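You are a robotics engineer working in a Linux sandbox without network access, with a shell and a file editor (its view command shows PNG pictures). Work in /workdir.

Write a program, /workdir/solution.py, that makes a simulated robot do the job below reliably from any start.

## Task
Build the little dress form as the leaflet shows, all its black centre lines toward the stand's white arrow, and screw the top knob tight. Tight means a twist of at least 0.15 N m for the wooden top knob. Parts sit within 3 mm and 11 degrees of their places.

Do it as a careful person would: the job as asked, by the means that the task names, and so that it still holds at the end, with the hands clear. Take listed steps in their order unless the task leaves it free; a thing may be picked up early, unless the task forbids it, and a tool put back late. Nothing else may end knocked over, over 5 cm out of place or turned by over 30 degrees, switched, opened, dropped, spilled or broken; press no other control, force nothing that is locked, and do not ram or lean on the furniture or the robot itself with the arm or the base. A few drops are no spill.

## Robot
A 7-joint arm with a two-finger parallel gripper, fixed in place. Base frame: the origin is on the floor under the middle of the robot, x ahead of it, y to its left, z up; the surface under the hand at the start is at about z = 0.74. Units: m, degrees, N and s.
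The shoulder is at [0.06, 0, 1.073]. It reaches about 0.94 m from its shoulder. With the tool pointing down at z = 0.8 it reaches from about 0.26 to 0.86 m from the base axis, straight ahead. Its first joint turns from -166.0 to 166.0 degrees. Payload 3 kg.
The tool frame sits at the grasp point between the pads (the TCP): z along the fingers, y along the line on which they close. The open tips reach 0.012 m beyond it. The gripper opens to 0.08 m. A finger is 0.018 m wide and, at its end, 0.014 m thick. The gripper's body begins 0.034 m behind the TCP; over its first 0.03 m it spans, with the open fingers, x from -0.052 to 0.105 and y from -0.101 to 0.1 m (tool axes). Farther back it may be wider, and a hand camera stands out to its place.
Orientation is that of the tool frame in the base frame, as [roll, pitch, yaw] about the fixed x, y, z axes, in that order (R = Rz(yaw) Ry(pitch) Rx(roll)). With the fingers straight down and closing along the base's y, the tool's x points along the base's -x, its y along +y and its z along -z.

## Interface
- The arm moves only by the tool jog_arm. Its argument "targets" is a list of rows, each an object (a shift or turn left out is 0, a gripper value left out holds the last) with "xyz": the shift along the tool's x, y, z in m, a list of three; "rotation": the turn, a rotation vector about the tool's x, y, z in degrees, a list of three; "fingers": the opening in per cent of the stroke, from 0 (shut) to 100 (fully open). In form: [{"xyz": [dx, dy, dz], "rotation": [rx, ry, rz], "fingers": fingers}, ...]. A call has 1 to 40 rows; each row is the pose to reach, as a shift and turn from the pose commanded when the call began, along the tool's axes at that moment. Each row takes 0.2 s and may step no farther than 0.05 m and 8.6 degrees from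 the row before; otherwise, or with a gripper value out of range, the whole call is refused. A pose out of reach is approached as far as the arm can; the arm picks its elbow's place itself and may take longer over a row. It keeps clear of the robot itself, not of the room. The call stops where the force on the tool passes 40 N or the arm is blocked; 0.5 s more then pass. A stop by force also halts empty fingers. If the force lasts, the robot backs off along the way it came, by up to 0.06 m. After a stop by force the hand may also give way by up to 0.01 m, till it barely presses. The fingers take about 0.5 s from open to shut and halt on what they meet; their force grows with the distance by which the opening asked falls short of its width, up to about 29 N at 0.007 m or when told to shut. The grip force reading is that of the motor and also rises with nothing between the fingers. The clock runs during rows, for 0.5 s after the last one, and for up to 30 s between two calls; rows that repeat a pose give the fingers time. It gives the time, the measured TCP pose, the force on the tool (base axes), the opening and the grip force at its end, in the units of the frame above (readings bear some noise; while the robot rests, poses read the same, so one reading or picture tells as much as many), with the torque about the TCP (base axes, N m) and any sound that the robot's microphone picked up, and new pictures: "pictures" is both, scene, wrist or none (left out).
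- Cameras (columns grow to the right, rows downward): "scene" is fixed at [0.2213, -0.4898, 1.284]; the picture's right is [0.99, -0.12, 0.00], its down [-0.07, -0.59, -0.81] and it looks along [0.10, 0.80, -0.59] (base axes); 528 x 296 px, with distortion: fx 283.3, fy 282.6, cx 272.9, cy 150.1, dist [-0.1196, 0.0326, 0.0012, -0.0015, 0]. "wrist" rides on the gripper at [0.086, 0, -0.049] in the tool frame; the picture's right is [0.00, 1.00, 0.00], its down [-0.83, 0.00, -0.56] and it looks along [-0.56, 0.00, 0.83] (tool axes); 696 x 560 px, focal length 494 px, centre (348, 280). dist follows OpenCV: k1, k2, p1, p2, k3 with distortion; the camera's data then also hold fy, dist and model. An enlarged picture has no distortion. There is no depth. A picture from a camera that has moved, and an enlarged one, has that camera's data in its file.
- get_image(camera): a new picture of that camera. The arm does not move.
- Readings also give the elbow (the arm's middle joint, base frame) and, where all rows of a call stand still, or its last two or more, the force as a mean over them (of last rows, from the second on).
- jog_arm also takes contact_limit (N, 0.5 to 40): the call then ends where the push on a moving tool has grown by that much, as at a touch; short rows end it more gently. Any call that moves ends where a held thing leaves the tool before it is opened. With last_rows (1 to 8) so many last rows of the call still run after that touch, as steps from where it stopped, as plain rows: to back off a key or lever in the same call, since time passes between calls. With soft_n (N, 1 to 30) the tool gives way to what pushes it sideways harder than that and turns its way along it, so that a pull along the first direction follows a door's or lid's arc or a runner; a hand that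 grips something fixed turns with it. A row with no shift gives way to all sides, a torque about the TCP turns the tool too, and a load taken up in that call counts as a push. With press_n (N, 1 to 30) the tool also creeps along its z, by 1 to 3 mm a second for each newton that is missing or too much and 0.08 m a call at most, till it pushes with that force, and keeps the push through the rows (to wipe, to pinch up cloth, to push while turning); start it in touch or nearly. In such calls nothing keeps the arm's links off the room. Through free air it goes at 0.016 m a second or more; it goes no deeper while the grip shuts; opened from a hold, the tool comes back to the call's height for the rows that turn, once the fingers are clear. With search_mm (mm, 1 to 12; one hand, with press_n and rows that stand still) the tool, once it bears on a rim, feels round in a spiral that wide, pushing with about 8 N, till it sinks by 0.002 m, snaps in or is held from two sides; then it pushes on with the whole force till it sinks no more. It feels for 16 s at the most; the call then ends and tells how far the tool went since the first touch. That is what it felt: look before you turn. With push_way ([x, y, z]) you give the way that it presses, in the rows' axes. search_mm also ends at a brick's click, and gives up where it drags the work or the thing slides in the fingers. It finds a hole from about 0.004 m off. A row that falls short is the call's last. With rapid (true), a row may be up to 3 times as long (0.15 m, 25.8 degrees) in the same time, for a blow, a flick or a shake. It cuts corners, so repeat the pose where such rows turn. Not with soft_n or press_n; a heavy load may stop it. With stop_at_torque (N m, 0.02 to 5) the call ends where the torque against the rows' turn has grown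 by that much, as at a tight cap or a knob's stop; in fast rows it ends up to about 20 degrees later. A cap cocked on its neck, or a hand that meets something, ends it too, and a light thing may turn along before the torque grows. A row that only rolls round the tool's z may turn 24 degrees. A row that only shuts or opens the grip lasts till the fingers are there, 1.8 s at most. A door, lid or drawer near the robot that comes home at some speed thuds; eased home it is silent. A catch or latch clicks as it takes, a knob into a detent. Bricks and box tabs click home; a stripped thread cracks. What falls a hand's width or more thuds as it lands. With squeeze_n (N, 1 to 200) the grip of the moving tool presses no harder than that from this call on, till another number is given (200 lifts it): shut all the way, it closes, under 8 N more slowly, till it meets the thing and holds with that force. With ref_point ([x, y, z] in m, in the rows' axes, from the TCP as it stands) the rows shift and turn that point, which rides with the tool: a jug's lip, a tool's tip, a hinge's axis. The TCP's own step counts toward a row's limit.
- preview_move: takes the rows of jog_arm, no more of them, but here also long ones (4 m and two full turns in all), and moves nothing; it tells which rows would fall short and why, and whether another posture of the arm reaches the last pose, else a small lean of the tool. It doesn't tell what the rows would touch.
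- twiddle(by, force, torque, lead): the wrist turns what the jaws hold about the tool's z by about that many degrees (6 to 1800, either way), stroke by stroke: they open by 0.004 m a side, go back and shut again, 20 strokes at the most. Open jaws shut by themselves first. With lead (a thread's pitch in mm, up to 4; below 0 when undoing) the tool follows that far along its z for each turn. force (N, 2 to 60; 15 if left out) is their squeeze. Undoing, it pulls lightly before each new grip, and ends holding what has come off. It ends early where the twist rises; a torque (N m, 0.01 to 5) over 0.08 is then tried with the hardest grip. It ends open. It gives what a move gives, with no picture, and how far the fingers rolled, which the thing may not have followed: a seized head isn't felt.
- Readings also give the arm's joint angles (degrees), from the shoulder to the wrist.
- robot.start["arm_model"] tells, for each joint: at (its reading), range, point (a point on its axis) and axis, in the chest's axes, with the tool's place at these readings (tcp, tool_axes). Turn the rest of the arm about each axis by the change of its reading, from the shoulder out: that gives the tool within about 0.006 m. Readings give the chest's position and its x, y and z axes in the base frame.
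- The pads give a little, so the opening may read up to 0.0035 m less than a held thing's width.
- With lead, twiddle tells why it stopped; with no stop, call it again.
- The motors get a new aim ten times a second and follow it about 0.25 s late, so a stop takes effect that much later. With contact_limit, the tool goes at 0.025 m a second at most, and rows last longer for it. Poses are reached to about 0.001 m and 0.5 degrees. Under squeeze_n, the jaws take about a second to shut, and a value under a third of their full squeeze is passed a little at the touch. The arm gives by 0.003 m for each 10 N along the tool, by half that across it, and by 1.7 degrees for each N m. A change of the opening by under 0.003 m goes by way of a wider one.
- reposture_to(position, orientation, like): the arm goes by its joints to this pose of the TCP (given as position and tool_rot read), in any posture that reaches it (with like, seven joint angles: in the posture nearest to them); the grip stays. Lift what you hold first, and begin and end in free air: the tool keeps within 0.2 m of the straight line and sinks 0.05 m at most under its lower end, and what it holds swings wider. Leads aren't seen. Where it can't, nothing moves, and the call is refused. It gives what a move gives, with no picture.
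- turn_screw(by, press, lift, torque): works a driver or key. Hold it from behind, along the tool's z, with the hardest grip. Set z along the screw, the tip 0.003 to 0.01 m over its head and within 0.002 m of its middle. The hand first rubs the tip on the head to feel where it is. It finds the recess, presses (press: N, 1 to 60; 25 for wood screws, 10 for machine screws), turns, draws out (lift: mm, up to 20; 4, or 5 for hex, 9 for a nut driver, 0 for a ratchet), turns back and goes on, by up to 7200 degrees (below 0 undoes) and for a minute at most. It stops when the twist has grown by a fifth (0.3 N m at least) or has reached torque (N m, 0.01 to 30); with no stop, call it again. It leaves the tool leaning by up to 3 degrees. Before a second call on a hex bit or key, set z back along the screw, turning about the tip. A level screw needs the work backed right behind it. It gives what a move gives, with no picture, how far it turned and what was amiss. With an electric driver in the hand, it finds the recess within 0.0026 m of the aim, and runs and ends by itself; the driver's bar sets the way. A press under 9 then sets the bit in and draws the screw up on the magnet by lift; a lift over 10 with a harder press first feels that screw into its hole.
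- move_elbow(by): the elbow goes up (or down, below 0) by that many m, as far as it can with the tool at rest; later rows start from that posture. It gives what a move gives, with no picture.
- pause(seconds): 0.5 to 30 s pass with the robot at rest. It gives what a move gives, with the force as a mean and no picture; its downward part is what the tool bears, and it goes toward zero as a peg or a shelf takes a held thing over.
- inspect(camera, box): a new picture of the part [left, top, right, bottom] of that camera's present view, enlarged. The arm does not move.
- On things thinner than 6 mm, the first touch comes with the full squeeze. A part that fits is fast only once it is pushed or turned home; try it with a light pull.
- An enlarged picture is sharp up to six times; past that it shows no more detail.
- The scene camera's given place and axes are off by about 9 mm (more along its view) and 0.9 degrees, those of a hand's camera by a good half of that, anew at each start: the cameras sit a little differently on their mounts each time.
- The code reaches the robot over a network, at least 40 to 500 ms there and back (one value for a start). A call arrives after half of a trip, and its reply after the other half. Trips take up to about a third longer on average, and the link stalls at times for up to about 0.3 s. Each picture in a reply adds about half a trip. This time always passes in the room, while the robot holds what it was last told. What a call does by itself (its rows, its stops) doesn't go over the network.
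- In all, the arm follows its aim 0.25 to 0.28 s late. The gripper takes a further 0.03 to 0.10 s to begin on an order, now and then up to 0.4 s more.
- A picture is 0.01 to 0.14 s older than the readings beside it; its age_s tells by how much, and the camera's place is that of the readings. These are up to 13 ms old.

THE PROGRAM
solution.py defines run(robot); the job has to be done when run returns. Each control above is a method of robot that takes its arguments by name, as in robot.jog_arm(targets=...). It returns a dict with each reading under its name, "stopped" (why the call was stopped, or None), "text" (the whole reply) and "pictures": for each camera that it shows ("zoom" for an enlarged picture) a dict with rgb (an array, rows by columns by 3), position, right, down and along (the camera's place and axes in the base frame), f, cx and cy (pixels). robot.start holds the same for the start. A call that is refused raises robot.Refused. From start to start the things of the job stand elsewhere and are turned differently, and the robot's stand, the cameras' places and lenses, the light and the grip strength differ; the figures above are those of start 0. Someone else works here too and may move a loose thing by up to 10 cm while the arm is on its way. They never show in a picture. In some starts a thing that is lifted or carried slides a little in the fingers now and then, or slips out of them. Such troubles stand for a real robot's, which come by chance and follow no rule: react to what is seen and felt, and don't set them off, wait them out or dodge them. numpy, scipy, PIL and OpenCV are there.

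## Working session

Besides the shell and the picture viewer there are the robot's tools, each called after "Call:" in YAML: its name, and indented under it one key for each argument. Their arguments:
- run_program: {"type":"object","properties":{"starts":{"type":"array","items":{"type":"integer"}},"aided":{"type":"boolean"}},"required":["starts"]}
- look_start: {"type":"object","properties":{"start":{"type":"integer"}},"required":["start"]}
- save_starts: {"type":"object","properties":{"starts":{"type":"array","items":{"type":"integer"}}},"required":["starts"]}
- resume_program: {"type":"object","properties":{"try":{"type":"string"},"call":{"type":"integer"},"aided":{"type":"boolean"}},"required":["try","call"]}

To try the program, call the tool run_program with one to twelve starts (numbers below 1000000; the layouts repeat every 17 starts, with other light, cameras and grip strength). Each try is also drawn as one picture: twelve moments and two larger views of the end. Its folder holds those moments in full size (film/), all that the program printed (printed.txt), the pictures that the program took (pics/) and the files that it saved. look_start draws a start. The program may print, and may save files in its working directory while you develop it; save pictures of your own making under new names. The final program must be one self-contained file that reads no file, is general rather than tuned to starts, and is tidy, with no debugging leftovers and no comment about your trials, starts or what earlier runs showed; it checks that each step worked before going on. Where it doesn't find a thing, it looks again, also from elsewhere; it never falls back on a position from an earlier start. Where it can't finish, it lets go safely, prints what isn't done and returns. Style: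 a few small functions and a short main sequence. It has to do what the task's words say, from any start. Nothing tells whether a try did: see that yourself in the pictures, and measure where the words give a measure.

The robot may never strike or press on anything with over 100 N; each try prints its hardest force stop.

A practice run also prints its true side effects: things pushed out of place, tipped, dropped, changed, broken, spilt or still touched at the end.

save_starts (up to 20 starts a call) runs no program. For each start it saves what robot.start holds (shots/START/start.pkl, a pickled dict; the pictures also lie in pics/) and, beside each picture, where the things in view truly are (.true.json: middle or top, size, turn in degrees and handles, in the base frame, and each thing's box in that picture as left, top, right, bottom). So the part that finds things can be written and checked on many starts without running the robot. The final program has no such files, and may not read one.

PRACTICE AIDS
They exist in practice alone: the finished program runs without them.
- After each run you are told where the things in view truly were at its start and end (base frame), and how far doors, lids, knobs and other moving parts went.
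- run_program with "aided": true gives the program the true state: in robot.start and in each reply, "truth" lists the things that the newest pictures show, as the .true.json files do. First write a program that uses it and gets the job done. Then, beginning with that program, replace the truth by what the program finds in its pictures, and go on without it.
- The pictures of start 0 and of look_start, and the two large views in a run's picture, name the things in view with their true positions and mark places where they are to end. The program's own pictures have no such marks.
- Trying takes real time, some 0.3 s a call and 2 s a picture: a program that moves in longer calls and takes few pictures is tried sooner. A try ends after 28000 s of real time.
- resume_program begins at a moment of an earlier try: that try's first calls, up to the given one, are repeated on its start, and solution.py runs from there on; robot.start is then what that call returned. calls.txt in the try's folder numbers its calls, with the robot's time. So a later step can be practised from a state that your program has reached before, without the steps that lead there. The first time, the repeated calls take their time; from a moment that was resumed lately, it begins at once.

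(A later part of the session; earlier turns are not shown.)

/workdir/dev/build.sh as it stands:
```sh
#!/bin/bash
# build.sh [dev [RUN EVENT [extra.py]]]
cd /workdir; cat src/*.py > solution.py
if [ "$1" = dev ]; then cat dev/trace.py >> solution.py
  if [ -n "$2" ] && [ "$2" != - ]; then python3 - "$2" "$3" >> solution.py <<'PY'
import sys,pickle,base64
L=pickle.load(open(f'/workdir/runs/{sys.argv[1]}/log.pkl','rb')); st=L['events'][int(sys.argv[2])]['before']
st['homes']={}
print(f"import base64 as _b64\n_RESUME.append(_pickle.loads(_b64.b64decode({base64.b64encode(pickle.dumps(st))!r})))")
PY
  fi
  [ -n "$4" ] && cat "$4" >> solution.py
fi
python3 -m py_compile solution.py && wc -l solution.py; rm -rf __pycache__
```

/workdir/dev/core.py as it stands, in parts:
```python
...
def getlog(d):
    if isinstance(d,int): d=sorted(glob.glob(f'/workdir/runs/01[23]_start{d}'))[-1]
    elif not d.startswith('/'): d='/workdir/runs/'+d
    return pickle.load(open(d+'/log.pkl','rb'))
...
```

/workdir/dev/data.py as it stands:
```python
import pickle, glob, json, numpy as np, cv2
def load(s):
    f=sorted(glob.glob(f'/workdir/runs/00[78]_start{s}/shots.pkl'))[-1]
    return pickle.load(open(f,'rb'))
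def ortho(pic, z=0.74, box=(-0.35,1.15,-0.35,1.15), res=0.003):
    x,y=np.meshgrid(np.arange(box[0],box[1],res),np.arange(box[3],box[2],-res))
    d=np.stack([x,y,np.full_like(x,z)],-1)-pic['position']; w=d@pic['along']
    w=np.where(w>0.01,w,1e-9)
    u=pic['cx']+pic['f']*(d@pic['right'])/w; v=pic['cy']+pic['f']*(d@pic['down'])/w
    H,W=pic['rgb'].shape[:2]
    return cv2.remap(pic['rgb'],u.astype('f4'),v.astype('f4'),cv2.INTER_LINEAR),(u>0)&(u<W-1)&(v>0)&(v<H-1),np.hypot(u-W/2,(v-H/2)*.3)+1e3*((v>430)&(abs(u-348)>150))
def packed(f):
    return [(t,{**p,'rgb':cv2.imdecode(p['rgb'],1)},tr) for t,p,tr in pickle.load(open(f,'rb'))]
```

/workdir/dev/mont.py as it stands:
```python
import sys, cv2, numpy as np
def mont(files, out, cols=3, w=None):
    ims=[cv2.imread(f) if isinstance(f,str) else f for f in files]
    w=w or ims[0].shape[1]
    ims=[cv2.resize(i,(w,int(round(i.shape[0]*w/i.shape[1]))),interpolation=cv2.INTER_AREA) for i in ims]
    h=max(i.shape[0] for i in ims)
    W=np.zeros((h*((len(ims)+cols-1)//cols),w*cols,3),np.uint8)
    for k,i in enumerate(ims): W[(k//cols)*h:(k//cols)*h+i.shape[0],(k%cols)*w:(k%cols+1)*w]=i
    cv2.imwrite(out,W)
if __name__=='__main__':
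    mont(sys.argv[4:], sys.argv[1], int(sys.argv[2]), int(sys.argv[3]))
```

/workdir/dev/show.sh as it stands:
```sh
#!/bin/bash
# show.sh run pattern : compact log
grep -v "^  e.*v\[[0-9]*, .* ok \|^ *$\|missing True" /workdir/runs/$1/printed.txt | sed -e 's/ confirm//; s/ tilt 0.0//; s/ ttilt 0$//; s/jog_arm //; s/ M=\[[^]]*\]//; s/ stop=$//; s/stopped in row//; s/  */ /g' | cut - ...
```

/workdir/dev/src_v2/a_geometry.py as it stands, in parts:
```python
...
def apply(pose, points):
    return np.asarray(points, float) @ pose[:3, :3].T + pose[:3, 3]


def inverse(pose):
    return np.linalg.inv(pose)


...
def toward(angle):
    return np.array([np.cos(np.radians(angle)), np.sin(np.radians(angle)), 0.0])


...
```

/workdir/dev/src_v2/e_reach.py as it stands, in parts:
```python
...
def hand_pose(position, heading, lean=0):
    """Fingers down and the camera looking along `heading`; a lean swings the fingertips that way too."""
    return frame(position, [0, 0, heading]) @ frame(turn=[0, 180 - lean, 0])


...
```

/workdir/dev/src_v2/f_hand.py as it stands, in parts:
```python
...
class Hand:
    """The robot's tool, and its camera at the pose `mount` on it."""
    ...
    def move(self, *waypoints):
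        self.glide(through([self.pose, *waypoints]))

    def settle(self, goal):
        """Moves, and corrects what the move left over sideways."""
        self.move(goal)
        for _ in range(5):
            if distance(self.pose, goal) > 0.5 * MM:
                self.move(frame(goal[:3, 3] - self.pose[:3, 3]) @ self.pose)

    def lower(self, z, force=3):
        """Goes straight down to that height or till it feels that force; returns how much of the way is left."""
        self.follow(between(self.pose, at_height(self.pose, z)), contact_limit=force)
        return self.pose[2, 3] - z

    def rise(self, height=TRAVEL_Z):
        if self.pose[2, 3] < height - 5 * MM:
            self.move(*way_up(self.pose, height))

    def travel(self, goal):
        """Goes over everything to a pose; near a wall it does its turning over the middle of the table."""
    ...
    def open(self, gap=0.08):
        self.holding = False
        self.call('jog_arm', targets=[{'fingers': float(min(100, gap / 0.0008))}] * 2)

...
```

Call:
resume_program:
  try: "027_start101"
  call: 58
  aided: true

```text
start 101: the program ran to its end; ended at 136 s after 1 calls; force stops 0; side effects: none; picture: runs/032_start101/film.png
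truly, at the start (base frame, m): form stand middle [0.456, 0.276, 0.864], turned -82.0 degrees; brass seat ring middle [0.549, 0.145, 0.751], turned 129.0 degrees; hip section middle [0.293, 0.333, 0.758], turned -123.0 degrees; waist section middle [0.515, 0.024, 0.756], turned -104.0 degrees; rib section middle [0.325, 0.459, 0.754], turned 125.0 degrees; chest section middle [0.675, -0.028, 0.756], turned 171.0 degrees; shoulder section middle [0.13, 0.457, 0.755], turned 16.0 degrees; neck section middle [0.229, 0.419, 0.75], turned 180.0 degrees; steel neck ring middle [0.594, 0.091, 0.751], turned 129.0 degrees; padded arm middle [0.649, 0.184, 0.835], turned -72.0 degrees; padded arm middle [0.63, 0.243, 0.835], turned 108.0 degrees; wooden top knob middle [0.312, 0.225, 0.755], turned 83.0 degrees; ring rest middle [0.57, 0.12, 0.744], turned -51.0 degrees; arm rest middle [0.64, 0.213, 0.82], turned -72.0 degrees
truly, at the end (base frame, m): form stand middle [0.456, 0.276, 0.864], turned -82.0 degrees; brass seat ring middle [0.456, 0.276, 0.793], turned 161.0 degrees; hip section middle [0.293, 0.333, 0.758], turned -123.0 degrees; waist section middle [0.515, 0.024, 0.756], turned -104.0 degrees; rib section middle [0.325, 0.459, 0.754], turned 125.0 degrees; chest section middle [0.675, -0.028, 0.756], turned 171.0 degrees; shoulder section middle [0.13, 0.457, 0.755], turned 16.0 degrees; neck section middle [0.229, 0.419, 0.75], turned 180.0 degrees; steel neck ring middle [0.594, 0.091, 0.751], turned 130.0 degrees; padded arm middle [0.649, 0.184, 0.835], turned -72.0 degrees; padded arm middle [0.63, 0.243, 0.835], turned 108.0 degrees; wooden top knob middle [0.312, 0.225, 0.755], turned 83.0 degrees; arm rest middle [0.64, 0.213, 0.82], turned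 -72.0 degrees; ring rest middle [0.57, 0.12, 0.744], turned -50.0 degrees; dress form leaflet middle [0.462, 0.588, 0.873], turned -49.0 degrees
```

```bash
cd /workdir; cat solution.py
```

```text
def run(robot):
    robot.pause(seconds=0.5)
```

Call:
resume_program:
  try: "027_start85"
  call: 182
  aided: true

```text
start 85: the program ran to its end; ended at 390 s after 1 calls; force stops 0; side effects: none; picture: runs/033_start85/film.png
truly, at the start (base frame, m): form stand middle [0.352, 0.226, 0.864], turned 20.0 degrees; brass seat ring middle [0.578, 0.187, 0.751], turned 129.0 degrees; hip section middle [0.341, 0.42, 0.758], turned -126.0 degrees; waist section middle [0.496, 0.074, 0.756], turned 51.0 degrees; rib section middle [0.197, 0.374, 0.754], turned -42.0 degrees; chest section middle [0.674, -0.053, 0.756], turned -64.0 degrees; shoulder section middle [0.495, 0.336, 0.755], turned 92.0 degrees; neck section middle [0.437, 0.451, 0.75], turned -36.0 degrees; steel neck ring middle [0.623, 0.133, 0.751], turned 129.0 degrees; padded arm middle [0.732, 0.202, 0.835], turned -48.0 degrees; padded arm middle [0.691, 0.248, 0.835], turned 132.0 degrees; wooden top knob middle [0.205, 0.529, 0.755], turned 86.0 degrees; ring rest middle [0.599, 0.162, 0.744], turned -51.0 degrees; arm rest middle [0.711, 0.225, 0.82], turned -48.0 degrees
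truly, at the end (base frame, m): form stand middle [0.429, 0.226, 0.864], turned 21.0 degrees; hip section middle [0.429, 0.226, 0.814], turned 22.0 degrees; waist section middle [0.496, 0.074, 0.756], turned 51.0 degrees; rib section middle [0.197, 0.374, 0.754], turned -42.0 degrees; chest section middle [0.674, -0.053, 0.756], turned -64.0 degrees; shoulder section middle [0.495, 0.336, 0.755], turned 92.0 degrees; neck section middle [0.437, 0.451, 0.75], turned -36.0 degrees; steel neck ring middle [0.623, 0.133, 0.751], turned 129.0 degrees; padded arm middle [0.732, 0.202, 0.835], turned -48.0 degrees; padded arm middle [0.691, 0.248, 0.835], turned 132.0 degrees; wooden top knob middle [0.205, 0.529, 0.755], turned 86.0 degrees; ring rest middle [0.599, 0.162, 0.744], turned -51.0 degrees; arm rest middle [0.711, 0.225, 0.82], turned -48.0 degrees
```

Call:
resume_program:
  try: "027_start101"
  call: 110
  aided: true

```text
start 101: the program ran to its end; ended at 227 s after 1 calls; force stops 0; side effects: none; picture: runs/034_start101/film.png
truly, at the start (base frame, m): form stand middle [0.456, 0.276, 0.864], turned -82.0 degrees; brass seat ring middle [0.549, 0.145, 0.751], turned 129.0 degrees; hip section middle [0.293, 0.333, 0.758], turned -123.0 degrees; waist section middle [0.515, 0.024, 0.756], turned -104.0 degrees; rib section middle [0.325, 0.459, 0.754], turned 125.0 degrees; chest section middle [0.675, -0.028, 0.756], turned 171.0 degrees; shoulder section middle [0.13, 0.457, 0.755], turned 16.0 degrees; neck section middle [0.229, 0.419, 0.75], turned 180.0 degrees; steel neck ring middle [0.594, 0.091, 0.751], turned 129.0 degrees; padded arm middle [0.649, 0.184, 0.835], turned -72.0 degrees; padded arm middle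 [0.63, 0.243, 0.835], turned 108.0 degrees; wooden top knob middle [0.312, 0.225, 0.755], turned 83.0 degrees; ring rest middle [0.57, 0.12, 0.744], turned -51.0 degrees; arm rest middle [0.64, 0.213, 0.82], turned -72.0 degrees
truly, at the end (base frame, m): form stand middle [0.456, 0.276, 0.864], turned -82.0 degrees; hip section middle [0.456, 0.276, 0.814], turned -81.0 degrees; waist section middle [0.457, 0.276, 0.848], turned -82.0 degrees; rib section middle [0.325, 0.459, 0.754], turned 125.0 degrees; shoulder section middle [0.13, 0.457, 0.755], turned 16.0 degrees; neck section middle [0.229, 0.419, 0.75], turned 180.0 degrees; steel neck ring middle [0.594, 0.091, 0.751], turned 130.0 degrees; padded arm middle [0.649, 0.184, 0.835], turned -72.0 degrees; padded arm middle [0.63, 0.243, 0.835], turned 108.0 degrees; wooden top knob middle [0.312, 0.225, 0.755], turned 83.0 degrees; dress form leaflet middle [0.462, 0.588, 0.873], turned -49.0 degrees; arm rest middle [0.64, 0.213, 0.82], turned -72.0 degrees
```

```bash
cd /workdir
cat > dev/x_probe.py <<'EOF'

def _run0(robot):
    hand = Hand(robot); hand.open(0.05); H = 134
    def stud():
        r = robot.get_image(camera='scene'); return np.array([t for t in r['truth'] if t['name'] == 'form stand'][0]['centre'][:2])
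    S = stud(); print('stand', S)
    hand.travel(hand_pose([*S, 1.075], H, 0))
    for lean, ds in ((0, (0, 20, 24, 28, 32, 36, 45, 55, 62, 68, 74, -24, -28, -35, -45, -55, -60)), (-15, (12, 16, 20, 25, 35, 45)),
                     (-28, (0, 4, 8, 12, 16, 22, 28)), (-35, (-4, 0, 4, 8, 12, 16)), (-42, (-8, -4, 0, 4)), (28, (-22, -26, -30, -34))):
        for d in ds:
            top = hand_pose([*(S + d * MM * toward(H)[:2]), 0.989 - 0.015], H, lean)
            hand.settle(top); hand.lower(0.989 - 0.125, 2); p = hand.pose
            print('PROBE lean', lean, 'd', d, 'depth %.1f' % ((0.989 - p[2, 3]) / MM), 'stud in tool', (apply(inverse(p), [*S, 0.989]) / MM).round(1), hand.reading['contact_force'])
            hand.move(top)
        S = stud(); print('stand', S)
    hand.rise()
EOF
dev/build.sh dev - - dev/x_probe.py
```

```text
1517 solution.py
```

Call:
resume_program:
  try: "027_start88"
  call: 1
  aided: true

```text
start 88: the program ran to its end; ended at 370 s after 237 calls; force stops 0; side effects: none; picture: runs/035_start88/film.png
truly, at the start (base frame, m): form stand middle [0.48, 0.41, 0.864], turned 41.0 degrees; brass seat ring middle [0.455, 0.252, 0.751], turned 135.0 degrees; hip section middle [0.391, 0.187, 0.758], turned -64.0 degrees; waist section middle [0.528, 0.044, 0.756], turned 7.0 degrees; rib section middle [0.302, 0.356, 0.754], turned -30.0 degrees; chest section middle [0.661, 0.155, 0.756], turned -85.0 degrees; shoulder section middle [0.372, 0.487, 0.755], turned 56.0 degrees; neck section middle [0.149, 0.645, 0.75], turned -66.0 degrees; steel neck ring middle [0.505, 0.203, 0.751], turned 135.0 degrees; padded arm middle [0.741, 0.232, 0.835], turned -47.0 degrees; padded arm middle [0.699, 0.277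, 0.835], turned 133.0 degrees; wooden top knob middle [0.147, 0.459, 0.755], turned -71.0 degrees; ring rest middle [0.478, 0.229, 0.744], turned -45.0 degrees; arm rest middle [0.72, 0.255, 0.82], turned -47.0 degrees
truly, at the end (base frame, m): form stand middle [0.48, 0.41, 0.864], turned 41.0 degrees; brass seat ring middle [0.455, 0.252, 0.751], turned 135.0 degrees; hip section middle [0.391, 0.187, 0.758], turned -64.0 degrees; waist section middle [0.528, 0.044, 0.756], turned 7.0 degrees; rib section middle [0.302, 0.356, 0.754], turned -30.0 degrees; chest section middle [0.661, 0.155, 0.756], turned -85.0 degrees; shoulder section middle [0.372, 0.487, 0.755], turned 56.0 degrees; neck section middle [0.149, 0.645, 0.75], turned -66.0 degrees; steel neck ring middle [0.505, 0.203, 0.751], turned 135.0 degrees; padded arm middle [0.741, 0.232, 0.835], turned -47.0 degrees; padded arm middle [0.699, 0.277, 0.835], turned 133.0 degrees; wooden top knob middle [0.147, 0.459, 0.755], turned -71.0 degrees; ring rest middle [0.478, 0.229, 0.744], turned -45.0 degrees; arm rest middle [0.72, 0.255, 0.82], turned -47.0 degrees
```

```bash
cd /workdir; grep -E "PROBE|stand|CRASH|Error" $(ls -d runs/* | tail -1)/printed.txt
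```

```text
stand [0.48 0.41]
PROBE lean 0 d 0 depth 34.4 stud in tool [  0.1  -0.3 -34.4] [0.0, -0.7, 1.2]
PROBE lean 0 d 20 depth 54.8 stud in tool [ 21.6   1.7 -54.8] [-1.1, 0.5, 0.4]
PROBE lean 0 d 24 depth 89.6 stud in tool [ 24.7  -1.2 -89.6] [-0.1, 0.5, 0.3]
PROBE lean 0 d 28 depth 88.1 stud in tool [ 29.8   1.3 -88. ] [0.1, -0.6, 3.0]
PROBE lean 0 d 32 depth 87.1 stud in tool [ 32.1  -0.2 -87. ] [-0.4, 0.5, 1.1]
PROBE lean 0 d 36 depth 86.3 stud in tool [ 35.    0.4 -86.2] [-1.5, -0.6, 0.7]
PROBE lean 0 d 45 depth 80.8 stud in tool [ 47.1   0.2 -81. ] [-0.4, 0.6, -0.3]
PROBE lean 0 d 55 depth 78.0 stud in tool [ 55.9   1.7 -77.7] [-0.2, 0.2, 1.4]
PROBE lean 0 d 62 depth 75.6 stud in tool [ 61.2   1.3 -75.6] [0.1, 0.6, 1.4]
PROBE lean 0 d 68 depth 72.6 stud in tool [ 68.   -0.1 -72.7] [-1.3, -0.5, 1.1]
PROBE lean 0 d 74 depth 62.2 stud in tool [ 74.2   0.9 -62.3] [-0.7, -0.1, -0.1]
PROBE lean 0 d -24 depth 90.2 stud in tool [-23.4   1.1 -90.3] [1.3, 0.3, 0.3]
PROBE lean 0 d -28 depth 45.6 stud in tool [-29.4  -0.7 -45.4] [-0.3, -0.6, 1.0]
PROBE lean 0 d -35 depth 45.3 stud in tool [-35.2  -0.5 -45.4] [0.2, -1.0, 0.8]
PROBE lean 0 d -45 depth 45.3 stud in tool [-45.2   0.2 -45.3] [-0.3, -0.1, 1.0]
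PROBE lean 0 d -55 depth 62.2 stud in tool [-55.6  -1.5 -62.3] [0.9, -1.3, 0.7]
PROBE lean 0 d -60 depth 125.2 stud in tool [ -59.5    0.4 -125.3] [0.1, -0.7, 0.7]
stand [0.48 0.41]
PROBE lean -15 d 12 depth 92.2 stud in tool [ 35.8   0.6 -85.9] [-1.6, -0.7, 1.8]
PROBE lean -15 d 16 depth 92.1 stud in tool [ 39.   -1.3 -84.9] [-1.2, -0.3, 2.0]
PROBE lean -15 d 20 depth 91.6 stud in tool [ 43.6   0.5 -83. ] [-1.2, -0.2, 1.0]
PROBE lean -15 d 25 depth 90.8 stud in tool [ 48.6  -0.6 -81.1] [-0.2, 1.1, 1.5]
PROBE lean -15 d 35 depth 90.2 stud in tool [ 56.7  -0.4 -77.9] [-0.6, -0.2, 0.7]
PROBE lean -15 d 45 depth 88.8 stud in tool [ 65.9  -2.1 -74.2] [-0.9, -0.3, 1.4]
stand [0.48 0.41]
PROBE lean -28 d 0 depth 38.4 stud in tool [ 17.8  -0.1 -34. ] [-0.4, 0.2, 0.2]
PROBE lean -28 d 4 depth 94.1 stud in tool [ 47.2   0.5 -81.5] [-0.4, -0.2, 1.5]
PROBE lean -28 d 8 depth 94.5 stud in tool [ 49.7   0.1 -80.6] [-1.5, -0.6, 1.3]
PROBE lean -28 d 12 depth 95.2 stud in tool [ 57.3   0.1 -77.2] [-0.8, -0.2, 0.7]
PROBE lean -28 d 16 depth 95.5 stud in tool [ 59.2   0.1 -76.6] [-1.1, 0.6, 1.3]
PROBE lean -28 d 22 depth 96.3 stud in tool [ 65.   -1.  -74.5] [-1.8, 0.5, 0.7]
PROBE lean -28 d 28 depth 96.7 stud in tool [ 69.6   0.6 -72.5] [-1.0, -0.7, 1.1]
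stand [0.48 0.41]
PROBE lean -35 d -4 depth 45.6 stud in tool [ 22.8  -0.5 -39.7] [-0.2, 0.3, 0.5]
PROBE lean -35 d 0 depth 95.3 stud in tool [ 53.9   0.1 -78.6] [0.3, -0.4, 0.9]
PROBE lean -35 d 4 depth 96.2 stud in tool [ 57.2   0.5 -77.4] [-1.1, -1.0, 1.9]
PROBE lean -35 d 8 depth 97.5 stud in tool [ 62.8  -0.1 -75. ] [-1.1, -0.5, 0.1]
PROBE lean -35 d 12 depth 98.6 stud in tool [ 67.5   0.4 -73. ] [-0.7, -0.2, 1.5]
PROBE lean -35 d 16 depth 99.6 stud in tool [ 71.1  -1.5 -71.7] [-1.4, -0.2, 1.2]
stand [0.48 0.41]
PROBE lean -42 d -8 depth 54.2 stud in tool [ 30.9  -0.3 -45.1] [-0.8, 0.3, -0.3]
PROBE lean -42 d -4 depth 97.4 stud in tool [ 62.5   0.  -74.8] [0.5, -0.5, 0.7]
PROBE lean -42 d 0 depth 98.9 stud in tool [ 66.1   0.8 -73.6] [-0.4, -1.0, 1.0]
PROBE lean -42 d 4 depth 100.6 stud in tool [ 70.9   1.4 -71.5] [-0.5, -0.6, 1.8]
stand [0.48 0.41]
PROBE lean 28 d -22 depth 61.4 stud in tool [-47.3   0.  -44.4] [-0.5, -0.4, 0.8]
PROBE lean 28 d -26 depth 63.7 stud in tool [-52.4   0.2 -44.3] [0.2, -0.3, 0.3]
PROBE lean 28 d -30 depth 81.2 stud in tool [-63.4   1.9 -58.1] [-0.3, -0.5, 0.5]
PROBE lean 28 d -34 depth 125.3 stud in tool [-88.6  -1.3 -95. ] [-0.1, -0.4, -0.6]
stand [0.48 0.41]
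```

```bash
cd /workdir; W=210 dev/show.sh 027_start101 | sed -n '/FIT first arm/,$p' | head -42; echo ======; W=210 dev/show.sh 027_start98 | sed -n '/SHIFT arm rest/,$p' | grep -v "mount\|survey" | head -60
```

```text
FIT first arm lean 8 heading -180 need 0.005
 e48 #292 arm rest v[36] ok 0.58 (639.7,213.0,740.0) yaw 108.1 step [-0.3 -0.2 0. ] [0. 0. 0.] | err [-0.3 -0. ] dz 0.0 dyaw -179.9
 e49 #292 first arm v[36] ok 0.64 (634.3,229.2,900.0) yaw 108.1 tilt 2.3 step [ 0.2 0. -0. ] [-0.1 0.1 -0.1] | err [ 0.1 -0.4] dz -0.0 dyaw 0.1 ttilt 3
 #297 t=722 {'contact_limit': 4} p=[627.5, 253.2, 887.3] F=[-0.6, -0.8, -0.3] gap=0.0398 j7=112.2
 #299 t=724 {} p=[626.1, 253.3, 883.6] F=[1.7, -0.2, -0.2] gap=0.0233 j7=113.0
 e50 #304 first arm v[37] ok 0.62 (461.2,232.3,991.8) yaw -83.0 tilt 0.3 step [-0. -0. -1.3] [ 0. -0. 0.] | err [-0.4 -0.3] dz -1.2 dyaw -1.0
 e51 #304 stand v[37] ok 0.64 (455.8,275.7,740.0) yaw -172.1 step [ 0.2 -0.3 0. ] [0. 0. 1.] | err [-0.2 -0.3] dz 0.0 dyaw 0.9
 #310 t=742 {'contact_limit': 3} p=[464.4, 207.0, 941.5] F=[0.5, 0.8, -1.1] gap=0.0233 j7=-81.8 stop= 1: contact
 #311 t=746 {'press_n': 4} p=[464.3, 207.0, 933.6] F=[-1.0, 0.7, 4.0] gap=0.0233 j7=-76.7
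FIT second arm lean -22 heading 28 need 0.005
 e54 #331 arm rest v[41] ok 0.63 (639.2,213.2,740.0) yaw 108.4 step [0.4 0.4 0. ] [0. 0. 0.3] | err [0.2 0.2] dz 0.0 dyaw 179.4
 e55 #331 second arm v[41] ok 0.64 (644.9,197.0,900.0) yaw -71.8 tilt 2.1 step [0.2 0.3 0. ] [-0.1 -0.1 -0.3] | err [ 0.2 -0.6] dz -0.0 dyaw -0.8 ttilt 3
 #339 t=794 {'contact_limit': 4} p=[651.7, 173.8, 902.9] F=[1.1, 0.0, 0.2] gap=0.0405 j7=44.1 stop= 2: contact
second arm: the fingers met something on their way to the second arm
 mount [-3.81 4.12 -3.53] [-0.32 -0.05 0.13] 9 views [0.74, 0.65, 0.82]
 e59 survey 4s table (700.4,-268.1,740.0) yaw 45.1 [0.586 1.541]
FIT second arm lean -22 heading -28 need 0.005
 e60 #375 arm rest v[51] ok 0.61 (639.5,213.2,740.0) yaw 108.5 step [-0. -0.1 0. ] [0. 0. 0.1] | err [0.5 0.2] dz 0.0 dyaw -179.5
 e61 #375 second arm v[51] ok 0.57 (645.2,196.8,900.0) yaw -71.4 tilt 2.0 step [ 0.1 -0.1 0. ] [ 0.1 -0.1 0.4] | err [ 0.8 -0.7] dz -0.0 dyaw 0.6 ttilt 3
 #379 t=877 {'contact_limit': 4} p=[652.8, 171.0, 888.6] F=[-1.6, -0.4, 0.4] gap=0.04 j7=85.3
 #381 t=879 {} p=[652.7, 172.4, 886.6] F=[-0.8, -2.3, 2.1] gap=0.0227 j7=85.4
 #386 t=891 {} p=[447.8, 362.3, 1092.8] F=[0.6, 1.9, 0.4] gap=0.0223 j7=-19.7 stop= 7: the force on the tool passed its limit at 40 N (the readings are from after the stop)
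 #395 t=906 {'contact_limit': 3} p=[653.5, 174.2, 885.2] F=[0.6, -0.1, -1.2] gap=0.0222 j7=78.1
second arm: the hand did not get through: 7: the force on the tool passed its limit at 40 N (the readings are from after the stop); the commanded pose is now the measured one
 e62 #426 arm rest v[58, 59, 60] NO 0.05 (639.1,210.4,740.0) yaw 117.1 step [-2.5 1.3 0. ] [0. 0. 8.6] | err [ 180.1 -223.6] dz 8.0 dyaw 174.1 ttilt 93
 e66 #426 second arm v[58, 59, 60] NO 0.12 (450.9,317.9,948.3) yaw 97.9 tilt 2.2 step [-0. -0.1 -0.7] [ 0. -0. 1.1] | err [-14.1 113.9] dz -0.7 dyaw -179.1 ttilt 2
 missing False
 e68 #439 second arm v[62, 63, 64] NO 0.12 (450.9,317.9,947.8) yaw 98.8 tilt 2.2 step [-0.1 -0.1 -1.2] [-0. -0. 2.] | err [-14.3 113.8] dz -1.2 dyaw -178.2 ttilt 2
 missing False
 e70 #451 second arm v[66, 67, 68] NO 0.11 (450.9,317.8,943.9) yaw 97.4 tilt 2.2 step [ 0. -0. -5.1] [-0. 0. 0.6] | err [-13.9 113.8] dz -5.1 dyaw -179.6 ttilt 2
 missing False
 mount [-3.7 4.09 -3.31] [-0.33 -0.08 0.13] 17 views [0.65, 0.81]
 e71 survey 20s table (700.4,-272.3,740.0) yaw 45.1 [0.586 1.61 ]
second arm: it, or the stand, is not to be seen
Not done: second arm.
======
SHIFT arm rest (652.8,461.5,740.0) yaw 144.3 -> (637.0,449.2,740.0) yaw 124.3 tilt 0.0 lift 0.012 lean 0
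 e72 #389 arm rest v[56] ok 0.47 (652.2,462.7,740.0) yaw 143.6 step [ 1.1 -0.6 0. ] [ 0. 0. -0.6] | err [-0.8 0.7] dz 0.0 dyaw -179.4
 #393 t=906 {'contact_limit': 4} p=[652.2, 463.0, 896.1] F=[0.5, -0.7, 1.0] gap=0.0402 j7=-103.6
 #395 t=908 {} p=[653.2, 462.4, 894.3] F=[-0.3, -0.3, 0.5] gap=0.0239 j7=-103.8
 #397 t=911 {'contact_limit': 4} p=[636.4, 448.8, 894.2] F=[0.5, -0.4, -2.8] gap=0.0239 j7=-85.2 stop= 1: contact
SHIFTED (637.3,448.1,740.0) yaw 124.5
FIT second arm lean 15 heading -152 need 0.005
 e77 #427 arm rest v[64] ok 0.49 (637.0,448.2,740.0) yaw 124.2 step [0.3 0.2 0. ] [ 0. 0. -0.3] | err [0. 0.2] dz 0.0 dyaw -179.8
 e78 #427 second arm v[64] ok 0.57 (646.7,434.1,900.0) yaw -55.6 tilt 2.1 step [0.1 0. 0. ] [ 0.1 -0.1 0.2] | err [-0.2 0.5] dz -0.0 dyaw -0.6 ttilt 3
 #431 t=979 {'contact_limit': 4} p=[659.8, 414.8, 895.0] F=[-0.3, -0.8, 1.2] gap=0.0399 j7=-128.7 stop= 2: contact
second arm: the fingers met something on their way to the second arm
FIT second arm lean -22 heading 28 need 0.005
 e83 #465 arm rest v[72] ok 0.60 (637.4,447.9,740.0) yaw 124.2 step [-0.1 -0.2 0. ] [ 0. 0. -0.] | err [ 0.4 -0.1] dz 0.0 dyaw -179.8
 e84 #465 second arm v[72] ok 0.58 (647.4,433.8,900.0) yaw -56.4 tilt 2.1 step [0.2 0.3 0. ] [-0.1 -0.1 -0.7] | err [ 0.3 -0.1] dz -0.0 dyaw -0.4 ttilt 3
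 #473 t=1058 {'contact_limit': 4} p=[661.9, 411.5, 906.6] F=[0.9, 1.2, -0.7] gap=0.0396 j7=49.1 stop= 2: contact
second arm: the fingers met something on their way to the second arm
FIT second arm lean -28 heading 28 need 0.005
 e89 #506 arm rest v[80] ok 0.67 (637.2,447.8,740.0) yaw 123.8 step [-0.1 0.1 0. ] [ 0. 0. -0.2] | err [ 0.2 -0.2] dz 0.0 dyaw 179.8
 e90 #506 second arm v[80] ok 0.66 (647.4,433.4,900.0) yaw -56.7 tilt 1.9 step [ 0.3 0.2 -0. ] [-0.1 -0.1 0. ] | err [ 0.3 -0.7] dz -0.0 dyaw -0.7 ttilt 3
 #509 t=1134 {'contact_limit': 4} p=[660.1, 412.3, 907.4] F=[1.3, 0.8, 0.5] gap=0.0397 j7=53.8 stop= 2: contact
second arm: the fingers met something on their way to the second arm
FIT second arm lean -28 heading 28 need 0.005
 e95 #543 arm rest v[88] ok 0.65 (637.2,447.9,740.0) yaw 123.8 step [ 0.1 -0.2 0. ] [ 0. 0. -0.1] | err [ 0.2 -0.1] dz 0.0 dyaw 179.8
 e96 #543 second arm v[88] ok 0.64 (647.6,433.3,900.0) yaw -56.8 tilt 1.8 step [0.3 0.1 0. ] [-0.1 -0.1 -0.1] | err [ 0.4 -1. ] dz -0.0 dyaw -0.8 ttilt 3
 #551 t=1215 {'contact_limit': 4} p=[662.1, 410.9, 898.6] F=[0.1, 0.3, -0.4] gap=0.0401 j7=49.4 stop= 2: contact
second arm: the fingers met something on their way to the second arm
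FIT second arm lean -28 heading 28 need 0.005
 e101 #584 arm rest v[96] ok 0.64 (637.3,447.6,740.0) yaw 123.8 step [0. 0. 0.] [ 0. 0. -0.2] | err [ 0.3 -0.4] dz 0.0 dyaw 179.8
 e102 #584 second arm v[96] ok 0.65 (647.7,433.0,900.0) yaw -56.7 tilt 1.8 step [-0. -0. -0.] [ 0. -0. 0.1] | err [ 0.6 -1.2] dz -0.0 dyaw -0.7 ttilt 3
 #590 t=1291 {'contact_limit': 4} p=[662.0, 411.2, 901.0] F=[1.4, 0.8, -0.5] gap=0.0399 j7=49.6 stop= 2: contact
second arm: the fingers met something on their way to the second arm
FIT second arm lean -28 heading 28 need 0.005
 e107 #623 arm rest v[104] ok 0.62 (637.3,447.4,740.0) yaw 123.5 step [-0. -0. 0.] [ 0. 0. -0.2] | err [ 0.3 -0.6] dz 0.0 dyaw 179.5
 e108 #623 second arm v[104] ok 0.66 (647.6,432.8,900.0) yaw -57.3 tilt 1.8 step [-0.1 0. 0. ] [-0. 0. -0.2] | err [ 1.3 -1.5] dz -0.0 dyaw -1.3 ttilt 3
 #628 t=1368 {'contact_limit': 4} p=[660.2, 413.6, 899.6] F=[0.5, 0.3, 0.0] gap=0.0401 j7=54.2 stop= 2: contact
second arm: the fingers met something on their way to the second arm
Not done: second arm.
```

```bash
cd /workdir; cat > /tmp/a.py <<'EOF'
exec(open('dev/core.py').read())
L=getlog('027_start97'); last=None
for i,v in enumerate(L['views']):
    for t in v['truth'] or []:
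        if 'knob' in t['name']:
            k=(t['centre'],t['tilt'],t['yaw'],t['foot_top_z'])
            if k!=last: print(i,v['call'],k)
            last=k
print([e['pose'][:3,3].round(3) for e in L['events'] if e.get('name')=='knob'][:3])
# loads
for d in sorted(glob.glob('/workdir/runs/027*')):
    C=getlog(d)['calls']
    E=[r['mean force'][2] for c,a,r in C if 'pictures' in a and r['grasp_force']<5]
    H=[r['mean force'][2] for c,a,r in C if 'pictures' in a and r['grasp_force']>5]
    print(d[-8:],np.mean(E).round(2),np.std(E).round(2),np.min(E),np.max(E),H)
C=getlog('027_start101')['calls']
for i in range(379,397): print(i+1,C[i][2]['position'],C[i][2]['contact_force'],C[i][2]['moment'])
EOF
python3 /tmp/a.py; W=170 dev/show.sh 027_start97 | grep -A12 "FIT knob" | head -40;  W=170 dev/show.sh 027_start97 | grep "FIT\|SHIFT"
```

```text
0 5 ([0.375, 0.241, 0.755], 0, 1.0, [0.74, 0.771])
32 257 ([0.399, 0.239, 0.755], 180, 167.0, [0.74, 0.771])
41 302 ([0.331, 0.518, 1.021], 180, 44.0, [1.006, 1.037])
50 355 ([0.332, 0.519, 1.023], 178, -22.0, [1.007, 1.039])
51 374 ([0.394, 0.237, 0.755], 180, 169.0, [0.74, 0.771])
59 408 ([0.329, 0.517, 1.024], 180, 14.0, [1.008, 1.039])
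60 428 ([0.394, 0.236, 0.755], 180, 171.0, [0.74, 0.771])
68 462 ([0.333, 0.518, 1.022], 179, -112.0, [1.006, 1.038])
69 482 ([0.39, 0.235, 0.755], 180, 172.0, [0.74, 0.771])
77 517 ([0.329, 0.517, 1.022], 180, -14.0, [1.006, 1.038])
[array([0.384, 0.244, 0.74 ]), array([0.379, 0.242, 0.74 ]), array([0.399, 0.238, 0.74 ])]
start101 0.0 0.16 -0.36 0.32 [-0.55, -0.65, -0.22, -0.41, -0.58, -0.45, 0.09, -0.45, -0.06, -0.08]
_start85 0.02 0.16 -0.26 0.41 [-0.7, -0.77, -0.54, -0.24, -0.78, -0.79, 0.02, -0.38, -0.56, -0.2, -0.42, -0.49]
_start88 0.04 0.15 -0.29 0.44 [-0.79, -0.76, -0.45, -0.35, -0.82, 0.1, 0.07, -0.22, -0.22, 0.18, 0.13, -0.26, -0.06, -0.21, -0.47, -0.13, -0.23, -0.3, -0.21, -0.2]
_start89 0.01 0.17 -0.37 0.37 [-0.53, -0.73, -0.62, -0.51, -0.54, -0.35, -0.06, -0.19, -0.22, -0.06, -0.13]
_start91 0.01 0.16 -0.39 0.48 [-0.76, -0.45, -0.59, -0.74, -0.67, -0.6, -0.04, -0.19, -0.14, -0.51, -0.56]
_start92 0.01 0.13 -0.3 0.33 [-0.64, -0.46, -0.66, -0.28, -0.86, -0.13, -0.15, -0.7, -0.11, -0.5, -0.25]
_start94 -0.03 0.13 -0.28 0.23 [-0.44, -0.63, -0.68, -0.73, -0.79, -0.07, 0.0, -0.05, 0.21, -0.18, 0.23, 0.06, -0.13, -0.11, 0.26, -0.2, 0.07, -0.19, -0.07, 0.11, 0.01, 0.05, 0.22, -0.4, 0.04, -0.61, -0.29, -0.29, -0.2]
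_start96 0.02 0.13 -0.25 0.32 [-0.28, -0.76, 0.12, 0.12, 0.12, 0.04, -0.1, -0.25, 0.15, 0.01, -0.07, -0.56, -0.41, -0.79, -0.46, -0.23, -0.17, -0.04, -0.28, -0.31]
_start97 0.0 0.13 -0.28 0.29 [-0.9, -0.87, -0.45, -0.71, -0.61, -0.39, -0.23, -0.12, -0.12, -0.17, -0.26, -0.15, -0.09]
_start98 -0.0 0.15 -0.32 0.31 [-0.51, -0.87, -0.12, -0.58, -0.46, -0.53, -0.12, -0.31, -0.09, -0.57]
380 [0.6531, 0.1732, 0.8868] [-0.4, 0.1, -0.5] [-0.02, 0.01, 0.03]
381 [0.6527, 0.1724, 0.8866] [-0.8, -2.3, 2.1] [-0.02, -0.02, 0.0]
382 [0.6566, 0.1606, 1.189] [0.5, -0.4, -4.1] [-0.16, -0.06, 0.01]
383 [0.5569, 0.2817, 1.1894] [-1.2, 0.3, -4.1] [0.02, -0.12, 0.02]
384 [0.4457, 0.3554, 1.1898] [0.6, 0.2, -4.4] [0.17, 0.05, 0.0]
385 [0.446, 0.3555, 1.1898] [0.9, 0.0, -4.5] [0.18, -0.03, 0.0]
386 [0.4478, 0.3623, 1.0928] [0.6, 1.9, 0.4] [0.03, 0.01, -0.02]
387 [0.4486, 0.3603, 1.136] [0.5, -0.5, -5.1] [0.14, 0.02, 0.0]
388 [0.4492, 0.3597, 1.19] [0.0, 0.1, -4.9] [0.17, -0.01, -0.03]
389 [0.566, 0.2739, 1.1895] [1.4, 0.1, -0.8] [-0.01, 0.01, 0.0]
390 [0.6566, 0.1615, 1.1922] [0.5, 0.7, -0.5] [0.01, 0.0, -0.01]
391 [0.6527, 0.1741, 0.93] [0.5, 0.0, -0.5] [0.06, -0.01, 0.02]
392 [0.6516, 0.172, 0.9117] [-0.2, -0.1, 0.2] [0.0, 0.01, 0.02]
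393 [0.6533, 0.1734, 0.9106] [0.4, 0.0, 0.7] [0.04, -0.02, 0.0]
394 [0.6523, 0.1725, 0.9092] [0.1, 0.1, -0.4] [0.04, 0.03, -0.02]
395 [0.6535, 0.1742, 0.8852] [0.6, -0.1, -1.2] [-0.01, 0.0, -0.01]
396 [0.6535, 0.1741, 0.8853] [0.2, 0.1, -0.1] [0.01, 0.01, 0.0]
397 [0.6519, 0.1732, 0.9302] [0.3, -0.2, -0.9] [0.02, 0.0, 0.03]
FIT knob lean 0 heading 15 need 0.012
 e43 #257 knob v[32] NO 0.17 (384.2,243.7,740.0) yaw -77.0 step [-1.4 10.2 0. ] [0. 0. 0.] | err [-14.8 4.7] dz 0.0 dyaw -154.0 ttilt 180
knob: the knob is no longer where it was
 e44 #282 knob v[37, 38, 39] NO 0.12 (379.4,241.6,740.0) yaw -77.0 step [-0.4 5.1 0. ] [0. 0. 0.] | err [-19.6 2.6] dz 0.0 dyaw -154.0 ttilt 180
 mount [-5.42 0.8 -6.95] [-0.42 0.38 0.16] 7 views [0.71, 0.82, 0.75, 0.68]
 e48 survey 4s table (593.9,-18.3,740.0) yaw 45.3 [0.575 1.295]
FIT knob lean 0 heading 30 need 0.012
 e49 #288 knob v[40] ok 0.53 (398.9,238.3,740.0) yaw -84.5 step [0.4 1.2 0. ] [ 0. 0. -0.] | err [-0.1 -0.7] dz 0.0 dyaw -161.5 ttilt 180
 #293 t=629 {'contact_limit': 4} p=[399.5, 236.5, 761.5] F=[0.3, -0.1, -0.5] gap=0.0426 j7=101.3
 #295 t=631 {} p=[398.9, 238.6, 761.9] F=[0.3, 0.0, -0.2] gap=0.0251 j7=101.6
 e50 #302 knob v[41] ok 0.38 (330.5,518.1,1007.0) yaw 152.2 tilt 0.4 step [0. 0. 1.8] [ 0. -0. -0.] | err [-0.5 0.1] dz 1.0 dyaw -161.8 ttilt 180
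 e51 #302 stand v[41] ok 0.62 (330.2,518.5,740.0) yaw 152.3 step [-0.3 -0.3 0. ] [0. 0. 0.] | err [0.2 0.5] dz 0.0 dyaw 0.3
 #305 t=651 {'contact_limit': 3} p=[328.9, 518.1, 1010.2] F=[0.1, 0.7, 0.6] gap=0.0251 j7=-119.9 stop= 1: contact
 #306 t=668 {'press_n': 4, 'search_mm': 4} p=[326.7, 509.2, 1008.6] F=[1.8, 0.8, 4.2] gap=0.0251 j7=-119.6
 #313 t=685 {'contact_limit': 3} p=[396.7, 236.8, 763.0] F=[-0.1, 0.1, 0.5] gap=0.025 j7=92.8 stop= 2: contact
knob: it does not go onto the post
 mount [-5.31 1.01 -6.79] [-0.39 0.39 0.16] 7 views [0.72, 0.82, 0.74, 0.69]
 e55 survey 3s table (593.9,-18.4,740.0) yaw 45.3 [0.575 1.292]
FIT knob lean 0 heading 30 need 0.012
 e56 #345 knob v[49] ok 0.52 (396.6,236.8,740.0) yaw -15.5 step [1.3 0.2 0. ] [-0. 0. -0.]
 #348 t=765 {'contact_limit': 4} p=[394.5, 239.3, 762.9] F=[-0.7, -0.9, -0.3] gap=0.043 j7=21.2
 #350 t=768 {} p=[397.5, 236.2, 760.4] F=[-0.8, -0.1, 0.8] gap=0.0258 j7=21.2
 e57 #355 knob v[50] ok 0.45 (331.4,518.5,1009.4) yaw 152.8 tilt 0.5 step [0. 0. 2.5] [-0. -0. -0.] | err [-0.6 -0.5] dz 2.4 dyaw -95.2 ttilt 178
 e58 #355 stand v[50] ok 0.64 (330.1,518.0,740.0) yaw 152.5 step [-0.4 0.2 0. ] [0. 0. 0.3] | err [0.1 0. ] dz 0.0 dyaw 0.5
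 #360 t=785 {'contact_limit': 3} p=[329.2, 518.5, 1008.5] F=[-0.3, 0.3, 0.8] gap=0.0258 j7=-118.8 stop= 1: contact
 #361 t=803 {'press_n': 4, 'search_mm': 4} p=[335.6, 518.8, 1008.0] F=[-0.2, 1.8, 2.3] gap=0.0258 j7=-118.4
 #367 t=817 {'contact_limit': 3} p=[394.1, 237.6, 760.5] F=[-0.2, -0.3, -0.3] gap=0.0258 j7=24.5
knob: it does not go onto the post
 mount [-5.17 0.86 -6.4 ] [-0.44 0.37 0.18] 7 views [0.69, 0.83, 0.74, 0.7]
 e62 survey 3s table (590.0,-16.2,740.0) yaw 45.2 [0.574 1.283]
FIT knob lean 0 heading 60 need 0.012
 e63 #398 knob v[58] ok 0.53 (393.8,236.9,740.0) yaw -82.2 step [0.1 1.3 0. ] [ 0. -0. -0.] | err [-0.2 -0.1] dz 0.0 dyaw -161.2 ttilt 180
 #401 t=895 {'contact_limit': 4} p=[393.2, 237.4, 762.6] F=[-0.2, -0.4, -0.1] gap=0.0428 j7=65.1
 #403 t=897 {} p=[394.5, 236.7, 761.0] F=[0.1, 0.0, 1.2] gap=0.0255 j7=64.4
 e64 #408 knob v[59] NO 0.27 (328.7,517.4,1004.3) yaw 122.2 tilt 0.6 step [-0. -0. -3.5] [-0. 0. -0.] | err [-0.3 0.4] dz -3.7 dyaw -161.8 ttilt 180
 e65 #408 stand v[59] ok 0.63 (330.0,518.5,740.0) yaw 152.4 step [ 0. -0. 0.] [0. 0. 0.1] | err [0. 0.5] dz 0.0 dyaw 0.4
 #414 t=917 {'contact_limit': 3} p=[329.3, 518.5, 1009.5] F=[-0.1, -0.6, 0.7] gap=0.0251 j7=-117.6 stop= 1: contact
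 #415 t=935 {'press_n': 4, 'search_mm': 4} p=[327.3, 513.6, 1009.2] F=[1.2, 1.1, 5.4] gap=0.0251 j7=-117.4
 #421 t=950 {'contact_limit': 3} p=[395.0, 235.7, 761.3] F=[0.5, 0.2, 0.1] gap=0.0251 j7=70.0 stop= 2: contact
knob: it does not go onto the post
FIT brass ring lean 0 heading 0 need 0.012
FIT hip lean 0 heading 90 need 0.012
FIT waist lean -8 heading -90 need 0.012
FIT rib lean 0 heading 90 need 0.012
FIT chest lean 0 heading -90 need 0.012
FIT shoulder lean 0 heading 90 need 0.008
FIT neck lean 8 heading 90 need 0.012
FIT steel ring lean 0 heading 90 need 0.012
FIT knob lean 0 heading 15 need 0.012
FIT knob lean 0 heading 30 need 0.012
FIT knob lean 0 heading 30 need 0.012
FIT knob lean 0 heading 60 need 0.012
FIT knob lean 0 heading 60 need 0.012
FIT knob lean 0 heading 90 need 0.012
```

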